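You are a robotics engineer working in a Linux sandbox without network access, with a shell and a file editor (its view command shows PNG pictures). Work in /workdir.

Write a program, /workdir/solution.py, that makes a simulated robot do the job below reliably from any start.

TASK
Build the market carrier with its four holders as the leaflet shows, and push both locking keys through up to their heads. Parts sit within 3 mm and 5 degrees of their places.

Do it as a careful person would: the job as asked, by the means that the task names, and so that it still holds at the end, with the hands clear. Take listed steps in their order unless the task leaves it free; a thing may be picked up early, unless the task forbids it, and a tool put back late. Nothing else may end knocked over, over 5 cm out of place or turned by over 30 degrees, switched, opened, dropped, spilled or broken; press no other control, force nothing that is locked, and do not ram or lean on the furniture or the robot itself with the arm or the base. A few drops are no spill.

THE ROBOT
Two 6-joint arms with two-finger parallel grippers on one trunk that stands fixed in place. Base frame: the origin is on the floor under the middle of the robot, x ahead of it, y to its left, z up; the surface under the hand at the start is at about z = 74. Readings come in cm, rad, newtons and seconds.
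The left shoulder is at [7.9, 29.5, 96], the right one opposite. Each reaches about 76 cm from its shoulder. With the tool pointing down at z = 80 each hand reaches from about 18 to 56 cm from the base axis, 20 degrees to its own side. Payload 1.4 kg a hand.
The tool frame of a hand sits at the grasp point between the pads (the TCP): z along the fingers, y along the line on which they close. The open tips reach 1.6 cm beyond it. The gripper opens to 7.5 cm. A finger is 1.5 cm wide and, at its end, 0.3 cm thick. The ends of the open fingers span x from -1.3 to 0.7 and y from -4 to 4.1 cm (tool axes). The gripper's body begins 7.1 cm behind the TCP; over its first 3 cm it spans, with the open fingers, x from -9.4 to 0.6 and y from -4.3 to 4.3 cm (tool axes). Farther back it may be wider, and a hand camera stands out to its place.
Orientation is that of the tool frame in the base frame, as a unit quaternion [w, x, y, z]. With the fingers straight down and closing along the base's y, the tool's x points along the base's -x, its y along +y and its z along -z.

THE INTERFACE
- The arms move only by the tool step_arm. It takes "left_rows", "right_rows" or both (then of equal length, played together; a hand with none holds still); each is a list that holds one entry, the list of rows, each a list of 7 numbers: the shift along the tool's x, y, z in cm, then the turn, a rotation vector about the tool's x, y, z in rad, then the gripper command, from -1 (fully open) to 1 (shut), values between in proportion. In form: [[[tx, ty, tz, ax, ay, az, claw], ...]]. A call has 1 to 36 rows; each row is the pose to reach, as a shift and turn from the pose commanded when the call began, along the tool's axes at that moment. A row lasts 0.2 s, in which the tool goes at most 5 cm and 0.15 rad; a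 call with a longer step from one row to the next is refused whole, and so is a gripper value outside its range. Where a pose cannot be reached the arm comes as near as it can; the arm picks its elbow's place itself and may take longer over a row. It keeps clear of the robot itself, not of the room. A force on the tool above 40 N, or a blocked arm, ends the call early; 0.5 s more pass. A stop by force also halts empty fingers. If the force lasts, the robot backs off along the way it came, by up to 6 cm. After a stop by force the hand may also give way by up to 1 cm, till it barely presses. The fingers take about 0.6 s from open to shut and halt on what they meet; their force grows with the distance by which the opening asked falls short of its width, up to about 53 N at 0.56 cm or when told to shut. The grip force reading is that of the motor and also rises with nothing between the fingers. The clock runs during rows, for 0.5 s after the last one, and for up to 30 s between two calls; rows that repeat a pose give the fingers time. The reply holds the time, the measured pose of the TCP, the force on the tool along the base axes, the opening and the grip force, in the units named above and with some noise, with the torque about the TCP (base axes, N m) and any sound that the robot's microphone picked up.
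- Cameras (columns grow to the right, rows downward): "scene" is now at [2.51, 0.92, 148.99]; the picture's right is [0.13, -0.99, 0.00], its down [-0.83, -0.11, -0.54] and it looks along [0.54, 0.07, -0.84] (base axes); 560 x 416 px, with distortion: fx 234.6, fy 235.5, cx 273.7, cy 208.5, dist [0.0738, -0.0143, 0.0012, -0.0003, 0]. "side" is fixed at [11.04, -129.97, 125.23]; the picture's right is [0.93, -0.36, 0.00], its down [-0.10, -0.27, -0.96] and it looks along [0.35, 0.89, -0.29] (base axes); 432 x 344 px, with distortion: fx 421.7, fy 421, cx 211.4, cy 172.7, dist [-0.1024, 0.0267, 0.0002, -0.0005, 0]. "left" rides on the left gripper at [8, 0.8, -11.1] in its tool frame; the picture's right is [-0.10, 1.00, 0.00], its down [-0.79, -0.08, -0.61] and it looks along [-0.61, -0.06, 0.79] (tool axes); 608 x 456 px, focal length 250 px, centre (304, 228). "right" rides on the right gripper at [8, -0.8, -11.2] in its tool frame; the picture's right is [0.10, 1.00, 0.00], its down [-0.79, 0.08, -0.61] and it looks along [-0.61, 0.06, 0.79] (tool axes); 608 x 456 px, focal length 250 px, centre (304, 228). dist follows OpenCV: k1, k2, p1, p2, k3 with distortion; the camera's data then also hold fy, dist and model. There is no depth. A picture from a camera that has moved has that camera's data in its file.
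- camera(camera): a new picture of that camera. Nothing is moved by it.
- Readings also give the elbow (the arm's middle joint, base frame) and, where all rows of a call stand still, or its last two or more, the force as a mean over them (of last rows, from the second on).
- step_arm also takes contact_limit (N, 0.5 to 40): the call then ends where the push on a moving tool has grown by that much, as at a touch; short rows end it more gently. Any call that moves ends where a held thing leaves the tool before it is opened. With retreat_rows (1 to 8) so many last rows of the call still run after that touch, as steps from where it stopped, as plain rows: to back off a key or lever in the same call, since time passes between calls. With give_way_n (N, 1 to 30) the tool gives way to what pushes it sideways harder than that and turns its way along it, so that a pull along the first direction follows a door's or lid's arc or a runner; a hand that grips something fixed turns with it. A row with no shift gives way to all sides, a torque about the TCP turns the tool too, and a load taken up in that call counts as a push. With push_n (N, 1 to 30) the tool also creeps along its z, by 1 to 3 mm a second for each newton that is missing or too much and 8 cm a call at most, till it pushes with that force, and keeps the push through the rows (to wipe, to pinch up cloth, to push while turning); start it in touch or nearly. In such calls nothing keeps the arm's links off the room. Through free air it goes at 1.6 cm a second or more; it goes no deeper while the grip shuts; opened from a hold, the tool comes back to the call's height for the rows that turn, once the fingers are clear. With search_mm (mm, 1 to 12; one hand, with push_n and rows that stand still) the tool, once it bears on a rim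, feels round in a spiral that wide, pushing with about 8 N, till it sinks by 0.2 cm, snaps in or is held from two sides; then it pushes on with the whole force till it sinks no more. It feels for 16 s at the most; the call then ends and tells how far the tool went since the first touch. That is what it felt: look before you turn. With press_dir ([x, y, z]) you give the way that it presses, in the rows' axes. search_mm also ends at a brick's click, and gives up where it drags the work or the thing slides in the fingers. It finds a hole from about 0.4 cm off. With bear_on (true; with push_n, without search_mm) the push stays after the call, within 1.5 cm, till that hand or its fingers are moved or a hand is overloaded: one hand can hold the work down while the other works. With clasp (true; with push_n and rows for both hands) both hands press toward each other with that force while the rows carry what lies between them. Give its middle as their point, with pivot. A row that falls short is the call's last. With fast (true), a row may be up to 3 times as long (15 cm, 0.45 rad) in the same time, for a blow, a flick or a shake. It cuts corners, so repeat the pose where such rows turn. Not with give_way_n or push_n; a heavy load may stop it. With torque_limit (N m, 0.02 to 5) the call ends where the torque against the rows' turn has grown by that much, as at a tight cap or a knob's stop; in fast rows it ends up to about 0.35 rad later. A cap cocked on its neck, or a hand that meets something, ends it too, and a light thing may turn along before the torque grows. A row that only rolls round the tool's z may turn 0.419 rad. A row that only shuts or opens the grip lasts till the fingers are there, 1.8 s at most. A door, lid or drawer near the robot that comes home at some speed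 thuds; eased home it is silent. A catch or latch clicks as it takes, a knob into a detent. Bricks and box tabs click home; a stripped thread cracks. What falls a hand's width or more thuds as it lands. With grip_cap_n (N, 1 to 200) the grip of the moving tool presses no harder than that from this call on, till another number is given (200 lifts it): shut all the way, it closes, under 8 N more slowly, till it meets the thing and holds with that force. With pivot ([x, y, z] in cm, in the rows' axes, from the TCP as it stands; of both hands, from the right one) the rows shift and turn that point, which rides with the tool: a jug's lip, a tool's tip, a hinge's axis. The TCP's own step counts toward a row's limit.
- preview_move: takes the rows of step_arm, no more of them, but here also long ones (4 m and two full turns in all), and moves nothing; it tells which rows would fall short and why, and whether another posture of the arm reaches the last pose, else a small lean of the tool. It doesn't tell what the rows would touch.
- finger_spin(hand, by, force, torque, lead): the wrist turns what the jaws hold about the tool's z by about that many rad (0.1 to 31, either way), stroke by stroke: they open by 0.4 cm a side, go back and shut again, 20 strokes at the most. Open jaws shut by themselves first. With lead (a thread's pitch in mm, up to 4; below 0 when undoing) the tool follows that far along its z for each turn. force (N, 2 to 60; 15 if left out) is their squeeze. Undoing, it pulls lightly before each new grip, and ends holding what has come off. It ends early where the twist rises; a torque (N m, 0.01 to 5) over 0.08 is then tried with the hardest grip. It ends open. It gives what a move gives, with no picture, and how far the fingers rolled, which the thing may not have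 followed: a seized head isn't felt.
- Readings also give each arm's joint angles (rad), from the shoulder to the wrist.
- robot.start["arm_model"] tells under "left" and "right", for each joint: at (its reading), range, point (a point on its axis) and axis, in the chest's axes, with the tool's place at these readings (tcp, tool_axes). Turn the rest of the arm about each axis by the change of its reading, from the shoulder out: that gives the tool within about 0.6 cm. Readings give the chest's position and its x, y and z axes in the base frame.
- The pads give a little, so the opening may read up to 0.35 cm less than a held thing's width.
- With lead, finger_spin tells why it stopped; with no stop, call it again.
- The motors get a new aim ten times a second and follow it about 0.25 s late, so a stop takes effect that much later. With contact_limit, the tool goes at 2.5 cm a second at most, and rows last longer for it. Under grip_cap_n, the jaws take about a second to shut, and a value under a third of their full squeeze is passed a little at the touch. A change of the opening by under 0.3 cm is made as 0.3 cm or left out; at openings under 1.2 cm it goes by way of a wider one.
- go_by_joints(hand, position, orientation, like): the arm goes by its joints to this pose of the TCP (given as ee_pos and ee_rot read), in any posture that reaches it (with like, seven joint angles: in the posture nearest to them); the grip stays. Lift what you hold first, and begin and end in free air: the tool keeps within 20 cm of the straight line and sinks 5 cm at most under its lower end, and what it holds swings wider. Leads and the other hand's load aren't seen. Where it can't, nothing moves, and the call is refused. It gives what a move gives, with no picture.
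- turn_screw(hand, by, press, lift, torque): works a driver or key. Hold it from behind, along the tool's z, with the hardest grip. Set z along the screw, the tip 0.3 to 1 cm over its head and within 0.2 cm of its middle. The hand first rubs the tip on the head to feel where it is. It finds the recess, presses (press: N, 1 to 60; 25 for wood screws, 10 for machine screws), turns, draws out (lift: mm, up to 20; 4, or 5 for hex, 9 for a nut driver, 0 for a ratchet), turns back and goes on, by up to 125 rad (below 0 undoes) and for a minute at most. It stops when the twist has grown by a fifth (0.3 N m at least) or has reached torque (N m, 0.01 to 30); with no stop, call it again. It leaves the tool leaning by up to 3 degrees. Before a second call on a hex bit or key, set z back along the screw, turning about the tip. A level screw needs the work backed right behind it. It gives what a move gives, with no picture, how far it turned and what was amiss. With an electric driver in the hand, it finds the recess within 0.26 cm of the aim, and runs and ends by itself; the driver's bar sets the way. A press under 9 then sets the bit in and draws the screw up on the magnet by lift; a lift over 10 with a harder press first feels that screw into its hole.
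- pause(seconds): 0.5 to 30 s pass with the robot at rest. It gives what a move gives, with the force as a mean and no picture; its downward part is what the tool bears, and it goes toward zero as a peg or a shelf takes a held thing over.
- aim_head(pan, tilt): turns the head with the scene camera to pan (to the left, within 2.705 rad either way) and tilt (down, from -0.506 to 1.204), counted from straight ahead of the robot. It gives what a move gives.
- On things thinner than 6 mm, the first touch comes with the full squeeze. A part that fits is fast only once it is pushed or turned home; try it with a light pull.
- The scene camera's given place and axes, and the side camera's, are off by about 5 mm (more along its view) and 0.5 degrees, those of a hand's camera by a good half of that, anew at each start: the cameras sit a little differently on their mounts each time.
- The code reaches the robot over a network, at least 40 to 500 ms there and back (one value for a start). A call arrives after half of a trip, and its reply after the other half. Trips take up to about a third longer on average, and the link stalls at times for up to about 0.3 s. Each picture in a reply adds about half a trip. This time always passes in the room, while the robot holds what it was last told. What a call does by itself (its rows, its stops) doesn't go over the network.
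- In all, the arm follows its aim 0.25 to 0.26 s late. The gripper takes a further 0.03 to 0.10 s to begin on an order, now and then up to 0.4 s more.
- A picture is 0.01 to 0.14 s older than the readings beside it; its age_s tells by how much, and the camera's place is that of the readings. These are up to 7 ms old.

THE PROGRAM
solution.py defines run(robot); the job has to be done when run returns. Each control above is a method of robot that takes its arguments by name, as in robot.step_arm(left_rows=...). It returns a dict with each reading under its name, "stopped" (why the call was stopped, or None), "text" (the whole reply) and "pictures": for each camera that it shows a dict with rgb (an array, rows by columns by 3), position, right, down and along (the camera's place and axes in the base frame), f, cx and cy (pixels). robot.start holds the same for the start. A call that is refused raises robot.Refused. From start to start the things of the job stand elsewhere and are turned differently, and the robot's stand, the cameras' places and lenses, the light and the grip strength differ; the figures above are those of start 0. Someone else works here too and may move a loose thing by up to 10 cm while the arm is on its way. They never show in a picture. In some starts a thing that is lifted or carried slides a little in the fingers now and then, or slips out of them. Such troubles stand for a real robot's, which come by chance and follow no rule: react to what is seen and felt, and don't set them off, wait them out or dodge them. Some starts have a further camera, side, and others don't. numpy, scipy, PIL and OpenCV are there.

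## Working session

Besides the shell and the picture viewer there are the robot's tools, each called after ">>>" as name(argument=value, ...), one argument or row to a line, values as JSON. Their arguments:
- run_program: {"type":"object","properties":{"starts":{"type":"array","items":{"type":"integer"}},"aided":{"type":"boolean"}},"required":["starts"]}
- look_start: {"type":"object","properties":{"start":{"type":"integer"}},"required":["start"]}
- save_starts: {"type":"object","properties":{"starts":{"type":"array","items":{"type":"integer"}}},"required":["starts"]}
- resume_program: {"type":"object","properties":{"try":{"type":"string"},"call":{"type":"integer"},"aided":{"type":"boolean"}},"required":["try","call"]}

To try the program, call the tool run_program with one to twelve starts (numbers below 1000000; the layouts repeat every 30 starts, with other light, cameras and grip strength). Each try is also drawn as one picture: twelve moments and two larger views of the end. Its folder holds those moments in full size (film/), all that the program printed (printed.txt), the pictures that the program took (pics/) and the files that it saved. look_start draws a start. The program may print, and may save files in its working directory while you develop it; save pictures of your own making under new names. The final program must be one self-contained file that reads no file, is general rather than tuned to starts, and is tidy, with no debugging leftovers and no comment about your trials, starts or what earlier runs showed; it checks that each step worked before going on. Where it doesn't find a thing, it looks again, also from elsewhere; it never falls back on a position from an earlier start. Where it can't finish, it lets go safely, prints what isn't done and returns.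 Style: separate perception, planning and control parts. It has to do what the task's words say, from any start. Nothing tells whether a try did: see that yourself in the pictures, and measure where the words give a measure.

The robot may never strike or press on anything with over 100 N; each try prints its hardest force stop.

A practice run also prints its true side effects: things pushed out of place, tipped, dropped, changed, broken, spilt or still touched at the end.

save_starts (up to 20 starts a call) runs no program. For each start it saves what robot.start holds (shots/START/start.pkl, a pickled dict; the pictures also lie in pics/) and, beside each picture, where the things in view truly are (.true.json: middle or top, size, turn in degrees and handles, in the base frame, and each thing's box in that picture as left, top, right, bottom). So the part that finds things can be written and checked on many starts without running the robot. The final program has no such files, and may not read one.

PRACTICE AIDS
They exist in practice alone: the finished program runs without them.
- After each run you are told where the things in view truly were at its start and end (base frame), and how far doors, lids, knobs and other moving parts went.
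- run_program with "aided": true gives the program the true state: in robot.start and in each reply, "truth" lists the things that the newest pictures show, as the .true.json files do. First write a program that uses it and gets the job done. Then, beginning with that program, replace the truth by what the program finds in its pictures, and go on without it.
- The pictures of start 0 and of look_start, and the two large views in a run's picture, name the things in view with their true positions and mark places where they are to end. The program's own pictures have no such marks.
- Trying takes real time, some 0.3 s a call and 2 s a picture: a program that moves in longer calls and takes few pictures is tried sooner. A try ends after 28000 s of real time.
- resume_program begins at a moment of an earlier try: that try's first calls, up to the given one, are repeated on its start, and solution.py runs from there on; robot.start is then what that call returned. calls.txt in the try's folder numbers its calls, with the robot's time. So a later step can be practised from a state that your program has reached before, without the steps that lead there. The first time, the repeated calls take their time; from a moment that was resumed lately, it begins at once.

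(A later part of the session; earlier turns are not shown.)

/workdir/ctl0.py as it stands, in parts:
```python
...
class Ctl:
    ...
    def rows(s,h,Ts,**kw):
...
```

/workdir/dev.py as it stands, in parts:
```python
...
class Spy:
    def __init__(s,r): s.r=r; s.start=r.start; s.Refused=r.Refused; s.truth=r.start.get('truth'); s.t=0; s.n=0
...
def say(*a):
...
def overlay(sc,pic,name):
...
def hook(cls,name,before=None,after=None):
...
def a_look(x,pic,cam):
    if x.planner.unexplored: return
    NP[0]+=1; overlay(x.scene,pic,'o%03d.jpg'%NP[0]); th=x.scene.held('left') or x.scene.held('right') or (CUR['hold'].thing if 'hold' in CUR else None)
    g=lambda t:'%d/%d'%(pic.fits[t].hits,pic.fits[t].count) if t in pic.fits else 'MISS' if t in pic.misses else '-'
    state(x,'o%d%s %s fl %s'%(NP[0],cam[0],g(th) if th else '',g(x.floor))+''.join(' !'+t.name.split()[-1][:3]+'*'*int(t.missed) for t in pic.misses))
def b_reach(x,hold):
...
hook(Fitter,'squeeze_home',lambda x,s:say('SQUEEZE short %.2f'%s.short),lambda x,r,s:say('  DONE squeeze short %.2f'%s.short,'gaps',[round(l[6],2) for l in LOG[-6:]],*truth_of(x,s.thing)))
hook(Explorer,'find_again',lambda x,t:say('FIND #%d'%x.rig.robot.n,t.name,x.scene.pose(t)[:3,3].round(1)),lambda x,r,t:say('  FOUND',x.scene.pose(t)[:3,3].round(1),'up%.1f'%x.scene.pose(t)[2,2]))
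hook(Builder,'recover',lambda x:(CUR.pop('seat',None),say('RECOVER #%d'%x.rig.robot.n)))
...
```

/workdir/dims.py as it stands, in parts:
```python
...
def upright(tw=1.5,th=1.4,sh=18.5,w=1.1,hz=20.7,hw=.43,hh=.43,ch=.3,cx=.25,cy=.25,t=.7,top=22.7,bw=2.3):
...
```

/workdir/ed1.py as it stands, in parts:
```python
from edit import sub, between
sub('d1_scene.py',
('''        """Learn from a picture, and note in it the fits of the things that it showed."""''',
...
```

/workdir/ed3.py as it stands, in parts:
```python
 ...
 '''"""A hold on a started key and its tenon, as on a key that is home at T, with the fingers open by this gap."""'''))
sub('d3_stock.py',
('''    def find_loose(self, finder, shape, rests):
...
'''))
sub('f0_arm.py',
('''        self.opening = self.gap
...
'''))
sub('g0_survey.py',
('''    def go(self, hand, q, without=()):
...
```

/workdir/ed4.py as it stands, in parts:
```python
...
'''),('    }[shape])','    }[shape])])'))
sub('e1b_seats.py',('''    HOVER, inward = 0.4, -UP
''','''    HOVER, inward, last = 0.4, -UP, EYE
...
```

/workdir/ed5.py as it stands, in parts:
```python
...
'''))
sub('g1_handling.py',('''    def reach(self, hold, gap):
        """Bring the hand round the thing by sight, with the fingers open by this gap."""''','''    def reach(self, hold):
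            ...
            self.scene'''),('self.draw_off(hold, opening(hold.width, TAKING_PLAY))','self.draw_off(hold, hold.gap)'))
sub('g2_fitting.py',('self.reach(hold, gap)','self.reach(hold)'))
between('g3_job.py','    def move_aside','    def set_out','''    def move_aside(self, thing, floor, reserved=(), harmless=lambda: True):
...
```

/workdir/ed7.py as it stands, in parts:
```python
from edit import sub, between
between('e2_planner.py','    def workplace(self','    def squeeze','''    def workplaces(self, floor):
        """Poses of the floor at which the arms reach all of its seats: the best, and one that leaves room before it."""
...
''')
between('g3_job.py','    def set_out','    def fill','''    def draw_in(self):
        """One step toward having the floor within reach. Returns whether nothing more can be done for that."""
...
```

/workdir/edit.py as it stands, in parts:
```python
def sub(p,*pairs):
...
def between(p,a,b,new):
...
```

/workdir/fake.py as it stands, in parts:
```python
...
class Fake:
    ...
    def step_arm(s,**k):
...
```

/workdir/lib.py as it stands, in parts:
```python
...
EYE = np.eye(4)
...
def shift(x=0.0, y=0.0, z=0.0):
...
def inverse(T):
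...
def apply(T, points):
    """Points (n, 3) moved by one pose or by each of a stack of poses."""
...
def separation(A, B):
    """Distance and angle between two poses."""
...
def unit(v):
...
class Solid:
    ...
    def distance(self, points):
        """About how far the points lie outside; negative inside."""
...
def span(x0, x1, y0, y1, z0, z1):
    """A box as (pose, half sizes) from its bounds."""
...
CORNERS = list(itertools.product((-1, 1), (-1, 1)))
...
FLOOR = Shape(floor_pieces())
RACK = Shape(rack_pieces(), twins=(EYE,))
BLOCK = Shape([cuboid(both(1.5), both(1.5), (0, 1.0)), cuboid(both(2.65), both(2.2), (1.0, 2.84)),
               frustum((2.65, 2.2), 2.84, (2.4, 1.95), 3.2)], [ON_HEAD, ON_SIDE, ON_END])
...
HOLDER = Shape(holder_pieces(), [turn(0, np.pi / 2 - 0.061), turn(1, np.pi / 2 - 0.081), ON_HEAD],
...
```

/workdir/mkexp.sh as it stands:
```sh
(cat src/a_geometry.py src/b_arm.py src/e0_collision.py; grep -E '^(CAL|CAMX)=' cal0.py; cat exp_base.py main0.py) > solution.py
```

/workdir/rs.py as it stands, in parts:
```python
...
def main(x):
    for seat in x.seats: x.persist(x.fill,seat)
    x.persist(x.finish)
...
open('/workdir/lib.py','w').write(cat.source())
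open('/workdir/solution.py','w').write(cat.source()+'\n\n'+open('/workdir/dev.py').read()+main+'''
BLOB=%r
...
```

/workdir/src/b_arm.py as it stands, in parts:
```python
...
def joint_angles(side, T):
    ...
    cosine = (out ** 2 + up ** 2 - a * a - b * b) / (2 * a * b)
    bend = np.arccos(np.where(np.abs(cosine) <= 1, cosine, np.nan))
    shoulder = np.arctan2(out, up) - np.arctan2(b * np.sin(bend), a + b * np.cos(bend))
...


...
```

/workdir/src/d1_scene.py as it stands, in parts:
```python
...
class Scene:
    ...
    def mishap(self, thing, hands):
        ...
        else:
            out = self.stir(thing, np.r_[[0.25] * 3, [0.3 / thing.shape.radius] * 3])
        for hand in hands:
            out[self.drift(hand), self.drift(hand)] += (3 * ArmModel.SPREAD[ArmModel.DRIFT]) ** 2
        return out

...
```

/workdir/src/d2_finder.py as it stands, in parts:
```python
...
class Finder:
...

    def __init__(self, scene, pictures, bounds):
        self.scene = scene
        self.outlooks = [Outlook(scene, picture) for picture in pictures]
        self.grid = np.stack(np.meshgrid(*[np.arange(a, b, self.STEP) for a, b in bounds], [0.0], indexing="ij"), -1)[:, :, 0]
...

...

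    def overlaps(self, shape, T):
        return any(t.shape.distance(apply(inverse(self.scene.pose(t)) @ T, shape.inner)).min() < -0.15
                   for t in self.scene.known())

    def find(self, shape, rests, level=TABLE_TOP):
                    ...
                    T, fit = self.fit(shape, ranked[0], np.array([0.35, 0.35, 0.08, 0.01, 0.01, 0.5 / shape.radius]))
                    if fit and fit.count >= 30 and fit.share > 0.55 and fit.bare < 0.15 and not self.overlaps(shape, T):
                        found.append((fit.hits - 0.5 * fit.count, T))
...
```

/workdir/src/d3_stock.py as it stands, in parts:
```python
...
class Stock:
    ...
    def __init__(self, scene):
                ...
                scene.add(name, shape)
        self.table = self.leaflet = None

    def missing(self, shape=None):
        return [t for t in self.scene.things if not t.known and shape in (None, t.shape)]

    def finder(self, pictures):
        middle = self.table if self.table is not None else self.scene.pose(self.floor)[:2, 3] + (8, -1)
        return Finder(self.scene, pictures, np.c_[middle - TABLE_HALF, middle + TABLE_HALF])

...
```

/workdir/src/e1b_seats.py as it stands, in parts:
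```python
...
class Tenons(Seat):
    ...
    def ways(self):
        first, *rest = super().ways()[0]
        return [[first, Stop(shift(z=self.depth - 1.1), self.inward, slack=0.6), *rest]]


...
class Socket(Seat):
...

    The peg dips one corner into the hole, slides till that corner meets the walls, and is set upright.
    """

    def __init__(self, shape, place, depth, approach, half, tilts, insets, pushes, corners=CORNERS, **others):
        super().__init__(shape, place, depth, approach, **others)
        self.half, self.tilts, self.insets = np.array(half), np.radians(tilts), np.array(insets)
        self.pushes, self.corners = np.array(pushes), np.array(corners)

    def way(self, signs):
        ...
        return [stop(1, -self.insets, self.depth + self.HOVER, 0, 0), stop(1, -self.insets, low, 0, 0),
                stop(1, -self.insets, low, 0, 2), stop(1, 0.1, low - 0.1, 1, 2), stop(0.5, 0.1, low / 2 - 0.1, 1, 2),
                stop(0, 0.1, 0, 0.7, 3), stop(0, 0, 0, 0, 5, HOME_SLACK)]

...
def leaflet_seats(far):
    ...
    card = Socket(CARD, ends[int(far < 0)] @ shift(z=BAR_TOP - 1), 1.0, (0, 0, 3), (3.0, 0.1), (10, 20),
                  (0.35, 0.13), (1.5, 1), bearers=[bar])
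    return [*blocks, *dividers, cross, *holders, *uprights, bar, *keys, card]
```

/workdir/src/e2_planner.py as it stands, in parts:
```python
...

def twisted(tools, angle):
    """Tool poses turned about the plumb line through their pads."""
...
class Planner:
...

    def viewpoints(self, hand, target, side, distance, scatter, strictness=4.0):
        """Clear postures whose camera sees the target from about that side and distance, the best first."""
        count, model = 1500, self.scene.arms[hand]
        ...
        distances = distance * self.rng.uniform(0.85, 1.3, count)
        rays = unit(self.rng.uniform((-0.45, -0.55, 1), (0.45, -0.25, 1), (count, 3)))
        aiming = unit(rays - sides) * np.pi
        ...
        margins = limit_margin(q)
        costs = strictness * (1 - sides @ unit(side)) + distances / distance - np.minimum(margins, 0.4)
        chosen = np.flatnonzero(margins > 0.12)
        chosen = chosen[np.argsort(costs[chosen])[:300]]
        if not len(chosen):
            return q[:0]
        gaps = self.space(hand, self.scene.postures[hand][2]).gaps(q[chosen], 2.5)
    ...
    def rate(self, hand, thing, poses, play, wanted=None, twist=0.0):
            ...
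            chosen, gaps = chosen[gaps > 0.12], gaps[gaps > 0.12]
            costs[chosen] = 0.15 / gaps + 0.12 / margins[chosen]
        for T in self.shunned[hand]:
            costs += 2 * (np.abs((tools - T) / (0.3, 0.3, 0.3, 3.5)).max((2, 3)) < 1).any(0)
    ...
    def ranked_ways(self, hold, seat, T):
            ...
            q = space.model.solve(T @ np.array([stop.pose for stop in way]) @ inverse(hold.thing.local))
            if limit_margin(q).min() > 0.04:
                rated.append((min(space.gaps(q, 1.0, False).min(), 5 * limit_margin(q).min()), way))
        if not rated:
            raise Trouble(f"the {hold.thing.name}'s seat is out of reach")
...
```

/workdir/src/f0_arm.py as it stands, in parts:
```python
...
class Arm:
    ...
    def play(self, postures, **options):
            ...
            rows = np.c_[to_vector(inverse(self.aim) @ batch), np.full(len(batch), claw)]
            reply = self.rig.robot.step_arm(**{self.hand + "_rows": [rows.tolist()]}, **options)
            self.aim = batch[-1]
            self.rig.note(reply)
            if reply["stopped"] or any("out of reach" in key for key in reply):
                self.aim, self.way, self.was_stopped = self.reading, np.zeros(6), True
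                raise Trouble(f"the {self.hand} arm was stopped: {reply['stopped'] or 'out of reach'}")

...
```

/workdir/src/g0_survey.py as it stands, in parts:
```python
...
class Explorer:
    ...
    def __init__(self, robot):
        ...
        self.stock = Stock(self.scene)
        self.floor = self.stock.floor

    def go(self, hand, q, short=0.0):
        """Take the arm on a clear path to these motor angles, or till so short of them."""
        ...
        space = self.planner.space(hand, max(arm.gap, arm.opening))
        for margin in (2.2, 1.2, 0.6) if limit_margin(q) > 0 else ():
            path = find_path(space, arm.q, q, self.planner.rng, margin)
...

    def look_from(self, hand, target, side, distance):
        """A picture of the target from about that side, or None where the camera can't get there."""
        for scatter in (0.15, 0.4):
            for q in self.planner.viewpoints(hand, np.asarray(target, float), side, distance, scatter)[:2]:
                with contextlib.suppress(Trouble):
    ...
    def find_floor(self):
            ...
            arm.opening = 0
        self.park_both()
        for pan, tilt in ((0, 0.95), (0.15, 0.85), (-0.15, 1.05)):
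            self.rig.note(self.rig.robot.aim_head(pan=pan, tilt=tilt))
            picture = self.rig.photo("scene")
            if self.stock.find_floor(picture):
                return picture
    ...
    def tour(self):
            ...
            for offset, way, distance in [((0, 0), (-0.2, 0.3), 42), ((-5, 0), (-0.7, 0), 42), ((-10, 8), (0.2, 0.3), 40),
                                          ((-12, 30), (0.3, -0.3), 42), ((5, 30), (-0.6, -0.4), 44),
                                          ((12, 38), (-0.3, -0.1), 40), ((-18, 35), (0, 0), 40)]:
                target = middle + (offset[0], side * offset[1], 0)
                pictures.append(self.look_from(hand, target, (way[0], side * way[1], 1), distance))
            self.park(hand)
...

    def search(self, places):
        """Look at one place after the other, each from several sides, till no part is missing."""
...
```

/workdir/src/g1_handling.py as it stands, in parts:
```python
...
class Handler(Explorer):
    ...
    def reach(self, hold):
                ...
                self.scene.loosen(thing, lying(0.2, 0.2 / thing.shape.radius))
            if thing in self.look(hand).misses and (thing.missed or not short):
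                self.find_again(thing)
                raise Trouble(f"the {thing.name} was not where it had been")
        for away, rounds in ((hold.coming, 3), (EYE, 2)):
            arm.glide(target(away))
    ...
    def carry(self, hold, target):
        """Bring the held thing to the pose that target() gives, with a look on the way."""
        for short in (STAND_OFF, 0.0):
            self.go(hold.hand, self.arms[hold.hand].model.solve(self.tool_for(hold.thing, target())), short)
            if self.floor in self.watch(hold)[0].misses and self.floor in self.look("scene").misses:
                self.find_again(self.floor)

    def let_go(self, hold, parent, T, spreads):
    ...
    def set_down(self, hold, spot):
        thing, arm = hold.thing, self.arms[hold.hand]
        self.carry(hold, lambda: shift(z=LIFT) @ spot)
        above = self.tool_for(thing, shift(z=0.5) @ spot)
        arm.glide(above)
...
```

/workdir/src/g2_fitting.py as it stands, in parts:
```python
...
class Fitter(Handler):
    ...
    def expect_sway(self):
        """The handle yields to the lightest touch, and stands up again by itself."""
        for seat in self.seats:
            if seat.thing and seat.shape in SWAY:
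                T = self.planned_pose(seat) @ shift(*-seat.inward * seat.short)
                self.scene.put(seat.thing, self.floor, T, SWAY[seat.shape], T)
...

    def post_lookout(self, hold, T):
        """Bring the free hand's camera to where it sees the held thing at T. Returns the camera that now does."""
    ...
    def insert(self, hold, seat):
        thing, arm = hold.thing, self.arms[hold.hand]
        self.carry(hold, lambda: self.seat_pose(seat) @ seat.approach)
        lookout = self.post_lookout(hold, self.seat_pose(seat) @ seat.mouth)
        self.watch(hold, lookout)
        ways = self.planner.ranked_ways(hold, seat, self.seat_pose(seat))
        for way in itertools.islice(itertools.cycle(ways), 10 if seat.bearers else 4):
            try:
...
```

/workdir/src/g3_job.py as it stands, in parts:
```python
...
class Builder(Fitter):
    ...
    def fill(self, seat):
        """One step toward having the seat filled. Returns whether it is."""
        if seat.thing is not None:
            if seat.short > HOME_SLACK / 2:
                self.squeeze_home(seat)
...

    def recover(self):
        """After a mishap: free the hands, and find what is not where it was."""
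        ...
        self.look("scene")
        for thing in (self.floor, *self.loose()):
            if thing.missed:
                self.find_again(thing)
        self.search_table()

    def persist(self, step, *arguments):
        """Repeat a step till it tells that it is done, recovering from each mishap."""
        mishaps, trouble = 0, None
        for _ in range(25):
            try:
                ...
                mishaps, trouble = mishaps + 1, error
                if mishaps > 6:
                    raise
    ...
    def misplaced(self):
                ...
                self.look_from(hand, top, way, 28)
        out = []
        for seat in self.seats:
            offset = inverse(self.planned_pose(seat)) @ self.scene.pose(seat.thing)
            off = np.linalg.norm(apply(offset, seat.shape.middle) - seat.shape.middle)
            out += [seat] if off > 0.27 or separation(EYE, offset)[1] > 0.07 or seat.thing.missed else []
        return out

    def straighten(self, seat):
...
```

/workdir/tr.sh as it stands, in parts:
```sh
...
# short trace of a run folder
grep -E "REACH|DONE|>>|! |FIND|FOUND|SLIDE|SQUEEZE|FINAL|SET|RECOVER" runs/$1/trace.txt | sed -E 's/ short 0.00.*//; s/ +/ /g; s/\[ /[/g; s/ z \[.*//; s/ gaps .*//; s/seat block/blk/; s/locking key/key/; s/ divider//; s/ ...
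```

```bash
cd /workdir && cp -r src bak/src_024 && cat > e.py <<'E'
from edit import sub, between
sub('b_arm.py',("np.where(np.abs(cosine) <= 1, cosine, np.nan)","np.where(np.abs(cosine) <= 1.03, np.clip(cosine, -1, 1), np.nan)"))
sub('e2_planner.py',
("            costs[chosen] = 0.15 / gaps + 0.12 / margins[chosen]\n",
 "            costs[chosen] = 0.15 / gaps + 0.12 / margins[chosen] + stretch(q[:, chosen]).max(0)\n"),
("def twisted(tools, angle):",'''def stretch(q):
    """A cost that grows as the elbow straightens, where the hand is ever harder to place."""
    return 0.08 / (q[..., 2] - 0.24) ** 3


def twisted(tools, angle):'''),
('''    def viewpoints(self, hand, target, side, distance, scatter, strictness=4.0):
        """Clear postures whose camera sees the target from about that side and distance, the best first."""''',
'''    def viewpoints(self, hand, target, side, distance, scatter, strictness=4.0, around=0.0):
        """Clear postures whose camera sees the target and so far around it from about that side, the best first."""'''),
("rays = unit(self.rng.uniform((-0.45, -0.55, 1), (0.45, -0.25, 1), (count, 3)))",
 "rays = unit(self.rng.uniform((-0.45, -0.55, 1), (0.45, -0.25 + around / 60, 1), (count, 3)))"),
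("""        costs = strictness * (1 - sides @ unit(side)) + distances / distance - np.minimum(margins, 0.4)
""","""        costs = strictness * (1 - sides @ unit(side)) + distances / distance - np.minimum(margins, 0.4)
        patch = np.array(list(itertools.product((-1, -0.4, 0.4, 1), (-1, -0.4, 0.4, 1), (0, 0.8))))
        x, y, deep = np.moveaxis(apply(inverse(cameras), target + around * patch), -1, 0)
        costs -= 3 * ((np.abs(x) < 1.15 * deep) & (np.abs(y) < 0.87 * deep) & (y < 1.1 * np.abs(x) - 0.12 * deep)).mean(1)
"""),
("""            if limit_margin(q).min() > 0.04:
                rated.append((min(space.gaps(q, 1.0, False).min(), 5 * limit_margin(q).min()), way))
""","""            room, margin = space.gaps(q, 1.0, False).min(), limit_margin(q).min()
            if margin > 0.04 and room > -0.5:
                rated.append((min(room, 5 * margin), way))
"""))
sub('d1_scene.py',
("""        else:
            out = self.stir(thing, np.r_[[0.25] * 3, [0.3 / thing.shape.radius] * 3])
""","""        else:
            extent = np.maximum(-thing.shape.low, thing.shape.high)
            spreads = np.r_[[0.25] * 3, 0.3 / np.sqrt(extent @ extent - extent ** 2)]
            wedged = thing.shape in (BLOCK, HOLDER) and thing.seen >= 2
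            out = self.stir(thing, spreads * (not wedged), self.pose(thing))
"""))
sub('d2_finder.py',
("    def __init__(self, scene, pictures, bounds):\n        self.scene = scene\n","    def __init__(self, scene, pictures, bounds, rejected=()):\n        self.scene, self.rejected = scene, rejected\n"),
("""    def overlaps(self, shape, T):
        return any(t.shape.distance(apply(inverse(self.scene.pose(t)) @ T, shape.inner)).min() < -0.15
                   for t in self.scene.known())
""",'''    def ruled_out(self, shape, T):
        """Whether the shape at T would stand in another thing, or where it has turned out not to be."""
        return (any(t.shape.distance(apply(inverse(self.scene.pose(t)) @ T, shape.inner)).min() < -0.15 for t in self.scene.known())
                or any(other is shape and mismatch(shape, T, place) < 2 for other, place in self.rejected))
'''),("not self.overlaps(shape, T)","not self.ruled_out(shape, T)"))
sub('d3_stock.py',
("        self.table = self.leaflet = None\n","        self.table = self.leaflet = None\n        self.rejected = []\n"),
("np.c_[middle - TABLE_HALF, middle + TABLE_HALF])","np.c_[middle - TABLE_HALF, middle + TABLE_HALF], self.rejected)"),
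("    def finder(self, pictures):",'''    def reject(self, thing):
        """The thing is not where it seemed to be found."""
        self.rejected.append((thing.shape, self.scene.pose(thing)))
        thing.local = None

    def finder(self, pictures):'''))
sub('f0_arm.py',
("""            reply = self.rig.robot.step_arm(**{self.hand + "_rows": [rows.tolist()]}, **options)
""","""            try:
                reply = self.rig.robot.step_arm(**{self.hand + "_rows": [rows.tolist()]}, **options)
            except self.rig.robot.Refused as refusal:
                raise Trouble(f"a move of the {self.hand} arm was refused: {refusal}") from refusal
"""),
("""raise Trouble(f"the {self.hand} arm was stopped: {reply['stopped'] or 'out of reach'}")""",
 """raise Trouble(f"the {self.hand} arm " + ("was stopped" if reply["stopped"] else "fell short"))"""))
sub('g0_survey.py',
("        self.floor = self.stock.floor\n","        self.floor = self.stock.floor\n        self.excused = []\n"),
("if limit_margin(q) > 0 else ():","if space.gaps(q, with_load=False)[0] > -0.5 else ():"),
("def look_from(self, hand, target, side, distance):","def look_from(self, hand, target, side, distance, around=10.0):"),
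("side, distance, scatter)[:2]","side, distance, scatter, around=around)[:2]"),
("""                                          ((-12, 30), (0.3, -0.3), 42), ((5, 30), (-0.6, -0.4), 44),
                                          ((12, 38), (-0.3, -0.1), 40), ((-18, 35), (0, 0), 40)]:""",
"""                                          ((-12, 32), (0.3, -0.3), 42), ((2, 36), (-0.6, -0.4), 44),
                                          ((12, 38), (-0.3, -0.1), 40), ((-4, 42), (-0.1, -0.4), 42), ((-16, 38), (0, 0), 40)]:"""),
("(way[0], side * way[1], 1), distance))","(way[0], side * way[1], 1), distance, 14))"))
between('g0_survey.py',"    def search(self, places):",None,'''    def views(self, target, distance):
        """Pictures of a place from three sides, by a free hand if one is near enough."""
        hand = "left" if target[1] > 0 else "right"
        if self.scene.held(hand) is not None and abs(target[1]) < 22:
            hand = OTHER[hand]
        self.park(OTHER[hand])
        pictures = [self.look_from(hand, target, side, distance) for side in ((-0.4, 0, 1), (0.1, 0.5, 1), (0.1, -0.5, 1))]
        return [picture for picture in pictures if picture is not None]

    def confirm(self, thing):
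        """Whether new pictures bear out where a thing seems to have been found."""
        pictures = self.views(apply(self.scene.pose(thing), thing.shape.middle), 30)
        shares = [p.fits[thing].share if thing in p.fits else 0.3 for p in pictures if thing in (*p.fits, *p.misses)]
        return not shares or np.mean(shares) > 0.6

    def search(self, places, boxes):
        """Look at one place after the other till no part is missing; they may stand anywhere in the boxes."""
        overview, self.stock.rejected = self.look("scene"), []
        with self.planner.supposing(boxes):
            for x, y in places:
                missing = self.stock.missing()
                pictures = [overview, *self.views((x, y, TABLE_TOP), 36)] if missing else []
                for _ in range(3 if missing else 0):
                    self.stock.search(pictures)
                    false = [t for t in missing if t.known and t.parent is None and not self.confirm(t)]
                    for thing in false:
                        self.stock.reject(thing)
                    if not false:
                        break
                    missing = false

    def search_table(self, near=None):
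        """Search all of the table for what is missing, first near this place or near things of its kind."""
        missing = self.stock.missing()
        if missing:
            if near is None:
                near = np.mean([self.scene.pose(t)[:2, 3] for t in self.scene.known(missing[0].shape) or [self.floor]], 0)
            places = [self.stock.table + (x, y) for y in (42, 21, 0, -21, -42) for x in (-24, -6, 12)]
            self.search(sorted(places, key=lambda place: np.linalg.norm(place - near)),
                        [span(14, 110, -70, 70, 60, TABLE_TOP + max(t.shape.high[2] for t in missing))])
        if self.stock.missing():
            raise Trouble(f"a {self.stock.missing()[0].name} can't be found")

    def find_base(self, base):
        """Look for the floor or the rack, which take along what is on them. Returns a picture of it."""
        hand = next(hand for hand in SIDE if self.scene.held(hand) is None)
        for camera in ("scene", *SIDE):
            self.scene.loosen(base, lying(4.0, 0.2))
            if base in self.look(camera).fits:
                break
        self.park_both()
        self.scene.loosen(base, lying(0.5, 0.03))
        picture = self.look_from(hand, self.scene.pose(base)[:3, 3], (-0.4, 0, 1), 38) or self.look("scene")
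        if base not in picture.fits:
            base.missed = 1
            raise Trouble(f"the {base.name} can't be found")
        return picture

    def find_again(self, *things):
        """Look for things that are not where they were."""
        lost = []
        for thing in things:
            thing.missed = 0
            if thing.shape in (FLOOR, RACK):
                self.find_base(thing)
            elif thing.parent is not self.stock.rack or thing in self.find_base(thing.parent).misses:
                lost.append(thing)
        places = [apply(self.scene.pose(thing), thing.shape.middle)[:2] for thing in lost]
        boxes = [span(x - 15, x + 15, y - 15, y + 15, 60, TABLE_TOP + thing.shape.high[2]) for thing, (x, y) in zip(lost, places)]
        for thing in lost:
            thing.local = None
        if lost:
            self.search(places, boxes)
            self.search_table(places[0])

    def heed(self, *pictures):
        """Find the things on the table that these pictures miss. Returns whether the arms had to look for any."""
        lost = {t: self.scene.pose(t) for t in self.scene.known() if t.parent is None and t not in self.excused
                and any(t in p.misses for p in pictures) and not any(t in p.fits for p in pictures)}
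        self.find_again(*lost)
        self.excused += [t for t, T in lost.items() if mismatch(t.shape, self.scene.pose(t), T) < 0.7]
        return bool(lost)
''')
sub('g1_handling.py',
("""            if thing in self.look(hand).misses and (thing.missed or not short):
                self.find_again(thing)
                raise Trouble(f"the {thing.name} was not where it had been")
""","""            pictures = self.look(hand), self.look("scene")
            if self.heed(*pictures):
                raise Trouble("a thing was not where it had been")
            if thing in pictures[0].misses and (thing.missed or not short):
                self.find_again(thing)
                raise Trouble(f"the {thing.name} was not where it had been")
"""),
("""        self.park_both()
        arm.opening = hold.gap
""","""        self.park_both()
        if self.heed(self.look("scene")):
            raise Trouble("a thing was not where it had been")
        arm.opening = hold.gap
"""),
('''        """Bring the held thing to the pose that target() gives, with a look on the way."""
        for short in (STAND_OFF, 0.0):
            self.go(hold.hand, self.arms[hold.hand].model.solve(self.tool_for(hold.thing, target())), short)
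            if self.floor in self.watch(hold)[0].misses and self.floor in self.look("scene").misses:
                self.find_again(self.floor)
''','''        """Bring the held thing to the pose that target() gives. Returns False where it had to look for something instead."""
        for short in (STAND_OFF, 0.0):
            self.go(hold.hand, self.arms[hold.hand].model.solve(self.tool_for(hold.thing, target())), short)
            if self.heed(*self.watch(hold, "scene")):
                self.park(OTHER[hold.hand])
                return False
        return True
'''),
("""        self.carry(hold, lambda: shift(z=LIFT) @ spot)
""","""        if not self.carry(hold, lambda: shift(z=LIFT) @ spot):
            raise Trouble("a thing was not where it had been")
"""))
sub('g2_fitting.py',
("        self.carry(hold, lambda: self.seat_pose(seat) @ seat.approach)\n",
 """        if not any(self.carry(hold, lambda: self.seat_pose(seat) @ seat.approach) for _ in range(4)):
            raise Trouble("things keep going astray")
"""),
("10 if seat.bearers else 4","12 if seat.bearers else 6"),
("    def post_lookout(self, hold, T):",'''    def astray(self, seat):
        """Whether the seat's part is shifted or turned by more than its play there allows."""
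        offset = inverse(self.planned_pose(seat)) @ self.scene.pose(seat.thing)
        off = np.linalg.norm(apply(offset, seat.shape.middle) - seat.shape.middle)
        return off > (0.27 if seat.shape in SWAY else 0.36) or separation(EYE, offset)[1] > 0.075

    def post_lookout(self, hold, T):'''))
sub('e1b_seats.py',
("""        first, *rest = super().ways()[0]
        return [[first, Stop(shift(z=self.depth - 1.1), self.inward, slack=0.6), *rest]]
""","""        return [[Stop(self.mouth), Stop(shift(z=self.depth - 1.1), self.inward, slack=0.6), Stop(EYE),
                 Stop(EYE, 4 * self.inward, slack=0.45)]]
"""),
("""    The peg dips one corner into the hole, slides till that corner meets the walls, and is set upright.
""","""    The peg dips one corner into the hole, slides till that corner meets the walls, and is set upright.
    Where the walls yield, it slides on by their give.
"""),
("pushes, corners=CORNERS, **others):","pushes, corners=CORNERS, give=(0.1, 0.1), **others):"),
("self.pushes, self.corners = np.array(pushes), np.array(corners)","self.pushes, self.corners, self.give = np.array(pushes), np.array(corners), np.array(give)"),
("""stop(1, 0.1, low - 0.1, 1, 2), stop(0.5, 0.1, low / 2 - 0.1, 1, 2),
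                stop(0, 0.1, 0, 0.7, 3),""","""stop(1, self.give, low - 0.1, 1, 2),
                stop(0.5, self.give, low / 2 - 0.1, 1, 2), stop(0, self.give, 0, 0.7, 3),"""),
("(0.35, 0.13), (1.5, 1), bearers=[bar])","(0.35, 0.17), (1.2, 1.2), give=(1.0, 0.8), bearers=[bar])"))
sub('g3_job.py',
("""        if seat.thing is not None:
            if seat.short""","""        uppermost = all(s.thing is None or s.shape is seat.shape for s in self.seats[self.seats.index(seat):])
        if seat.thing is not None and uppermost and seat.shape not in SWAY and self.astray(seat):
            seat.thing = None
            raise Trouble(f"a {NAMES[seat.shape]} stands askew")
        if seat.thing is not None:
            if seat.short"""),
("""        for thing in (self.floor, *self.loose()):
            if thing.missed:
                self.find_again(thing)
""","""        self.find_again(*(thing for thing in (self.floor, self.stock.rack, *self.loose()) if thing.missed))
"""),
("        mishaps, trouble = 0, None\n","        mishaps, trouble, self.excused = 0, None, []\n"),
("if mishaps > 6:","if mishaps > 8:"),
("""        out = []
        for seat in self.seats:
            offset = inverse(self.planned_pose(seat)) @ self.scene.pose(seat.thing)
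            off = np.linalg.norm(apply(offset, seat.shape.middle) - seat.shape.middle)
            out += [seat] if off > 0.27 or separation(EYE, offset)[1] > 0.07 or seat.thing.missed else []
        return out
""","""        return [seat for seat in self.seats if self.astray(seat) or seat.thing.missed]
"""),
("""        for seat in self.seats:
            self.persist(self.fill, seat)
""","""        for count in range(len(self.seats)):
            self.persist(self.fill_all, self.seats[:count + 1])
"""),
("    def recover(self):",'''    def fill_all(self, seats):
        """One step on the first of these seats that isn't filled. Returns whether all are."""
        return all(self.fill(seat) for seat in seats)

    def recover(self):'''))
sub('/workdir/dev.py',
("hook(Explorer,'find_again',lambda x,t:say('FIND #%d'%x.rig.robot.n,t.name,x.scene.pose(t)[:3,3].round(1)),lambda x,r,t:say('  FOUND',x.scene.pose(t)[:3,3].round(1),'up%.1f'%x.scene.pose(t)[2,2]))",
"""hook(Explorer,'find_again',lambda x,*ts:[say('FIND #%d'%x.rig.robot.n,t.name,x.scene.pose(t)[:3,3].round(1)) for t in ts],lambda x,r,*ts:[say('  FOUND',x.scene.pose(t)[:3,3].round(1),'up%.1f'%x.scene.pose(t)[2,2]) for t in ts])
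hook(Explorer,'confirm',after=lambda x,r,t:say('  CONFIRM',t.name,x.scene.pose(t)[:3,3].round(1),'up%.1f'%x.scene.pose(t)[2,2],r))
def a_survey(x,r):
    out=[]
    for t in x.rig.robot.start.get('truth') or []:
        d=min([np.linalg.norm(apply(x.scene.pose(k),k.shape.middle)-t['centre']) for k in x.scene.known() if k.name.split()[-1]==t['name'].split()[-1]]+[99])
        if d>.8: out.append('%s %.1f'%(t['name'],d))
    say('SURVEY #%d missing'%x.rig.robot.n,[t.name for t in x.stock.missing()],'off',out,'least seen',sorted((t.seen,t.name[-5:]) for t in x.scene.known())[:2])
hook(Explorer,'survey',after=a_survey)"""),
("''.join(' !'+t.name.split()[-1][:3]","''.join(' !'+t.name.split()[-1][:3]"),
("    if x.planner.unexplored: return\n    NP[0]+=1; overlay(x.scene,pic,'o%03d.jpg'%NP[0])","    if x.planner.unexplored: return\n    NP[0]+=1\n    if cam!='scene' or pic.misses: overlay(x.scene,pic,'o%03d.jpg'%NP[0])\n    pass"))
sub('/workdir/rs.py',("for seat in x.seats: x.persist(x.fill,seat)","for k in range(len(x.seats)): x.persist(x.fill_all,x.seats[:k+1])"))
E
python3 e.py && sed -i 's/FIND|FOUND/FIND|FOUND|CONFIRM|SURVEY/' tr.sh && python3 cat.py dev.py && python3 -c "import solution" && (timeout 550 python3 p4.py 0 3 12 20 > p4a.txt & timeout 550 python3 p4.py 2 9 14 26 > p4b.txt; wait; cat p4a.txt p4b.txt | sed 's/\[ */[/g; s/\. / /g; s/\.\]/]/g')
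```

```text
Traceback (most recent call last):
  File "/workdir/p4.py", line 22, in <module>
    x=Fake(int(n)); print(n,x.scene.pose(x.floor)[:2,3].round(),end=' ')
  File "/workdir/p4.py", line 5, in __init__
    s.scene,s.stock,s.planner=scene_of(n); s.floor=s.stock.floor; s.t0=time.time()
                                                                       ^^^^
NameError: name 'time' is not defined. Did you mean: 'timed'? Or did you forget to import 'time'?
Traceback (most recent call last):
  File "/workdir/p4.py", line 22, in <module>
    x=Fake(int(n)); print(n,x.scene.pose(x.floor)[:2,3].round(),end=' ')
  File "/workdir/p4.py", line 5, in __init__
    s.scene,s.stock,s.planner=scene_of(n); s.floor=s.stock.floor; s.t0=time.time()
                                                                       ^^^^
NameError: name 'time' is not defined. Did you mean: 'timed'? Or did you forget to import 'time'?
```

```bash
cd /workdir && ls && wc -l src/*.py && cat p4.py && cat cat.py
```

```text
b1.py
b2.py
b3.py
b4.py
bak
cal0.py
cal2.pkl
cams6.pkl
cams6b.pkl
cat.py
chk.py
ctl0.py
d1.py
d2.py
d3.py
d4.py
dev.py
dfit.py
dims.py
e.py
ed.py
ed1.py
ed2.py
ed3.py
ed4.py
ed5.py
ed6.py
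ed7.py
edit.py
exp_base.py
fake.py
fl1.py
fl2.py
gr.py
grmodel.py
k1.py
kfit.py
kfit2.py
kin.py
l1.py
l2.py
lib.py
log.pkl
m1.py
m2.py
m3.py
m4.py
main0.py
mkexp.sh
mont.py
off.py
p1.py
p2.py
p3.py
p4.py
p4a.txt
p4b.txt
p5.py
p6.py
p7.py
pics
plot.py
room.py
rs.py
runs
s1.py
s2.py
s3.py
shots
sol_survey.py
solution.py
src
start0
sv.py
t.py
t1.py
t2.py
t3.py
tools.py
tr.sh
trace.pkl
up.py
v
v.jpg
w.sh
   118 src/a_geometry.py
   175 src/b_arm.py
    97 src/c0_shape.py
   164 src/c1_kit.py
   216 src/d0_vision.py
   239 src/d1_scene.py
   156 src/d2_finder.py
    84 src/d3_stock.py
   145 src/e0_collision.py
    83 src/e1_grasps.py
   128 src/e1b_seats.py
   340 src/e2_planner.py
   214 src/f0_arm.py
   168 src/g0_survey.py
   130 src/g1_handling.py
   165 src/g2_fitting.py
   222 src/g3_job.py
  2844 total
# planning-only walk through the whole job
from p1 import *
class Fake(Builder):
    def __init__(s,n):
        s.scene,s.stock,s.planner=scene_of(n); s.floor=s.stock.floor; s.t0=time.time()
        for t in s.stock.racked: T=s.scene.pose(t); s.scene.put(t,s.stock.rack,T,IN_RACK)
        s.seats=leaflet_seats(np.sign(s.scene.pose(s.floor)[0,1])); s.out=[]
    def say(s,*a): s.out.append(' '.join(map(str,a))+(' (%.0fs)'%(time.time()-s.t0) if time.time()-s.t0>8 else '')); s.t0=time.time()
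    def pick(s,h): pass
    def set_down(s,h,spot): s.say('MOVE',h.thing.name.split()[-1],s.scene.pose(h.thing)[:2,3].round(),'>',spot[:2,3].round(),'up%.0f'%spot[2,2],h.hand[0],'w%.1f c%.1f'%(h.width,h.cost)+(' tw' if abs(abs(h.twin[0,0])-1)>.01 else '')); s.scene.put(h.thing,None,spot,SEATED)
    def insert(s,h,seat):
        s.say(h.thing.name.split()[-1][:3]+'%s%.1f'%(h.hand[0],h.cost)); s.scene.put(h.thing,s.floor,s.seat_pose(seat),SEATED); seat.thing=h.thing
        if seat.shape is KEY: seat.short=2.2
    def squeeze_home(s,seat):
        h=s.planner.squeeze(seat.thing,s.seat_pose(seat)@shift(-1.1),opening(3.35+2.2,1.5)); s.say('sq%s%.1f'%(h.hand[0],h.cost)); seat.short=0
    def slide_floor(s,goal):
        here=s.scene.pose(s.floor)
        costs={hand:s.planner.rate(hand,s.floor,blend(here,goal,np.linspace(0,1,4)),TAKING_PLAY)[None] for hand in SIDE}
        h=s.planner.hold(s.floor,costs,[goal]); s.say('SLIDE',goal[:2,3].round(),h and '%s%.1f'%(h.hand[0],h.cost)); s.scene.put(s.floor,None,goal,SEATED)
if __name__=='__main__':
  for n in sys.argv[1:]:
    x=Fake(int(n)); print(n,x.scene.pose(x.floor)[:2,3].round(),end=' ')
    try:
        for st in (x.draw_in,x.set_out):
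            for _ in range(12):
                if st(): break
        for seat in x.seats:
            for _ in range(6):
                if x.fill(seat): break
    except Trouble as e: x.say('TROUBLE',e)
    print('; '.join(x.out),flush=True)
import glob,sys
def source(upto='z'):
    return '\n\n'.join(open(f).read().strip('\n')+'\n' for f in sorted(glob.glob('/workdir/src/*.py')) if f.split('/')[-1]<upto)
if __name__=='__main__':
    open('/workdir/lib.py','w').write(source())
    extra=''.join('\n\n'+open(f).read() for f in sys.argv[1:])
    open('/workdir/solution.py','w').write(source()+extra)
```

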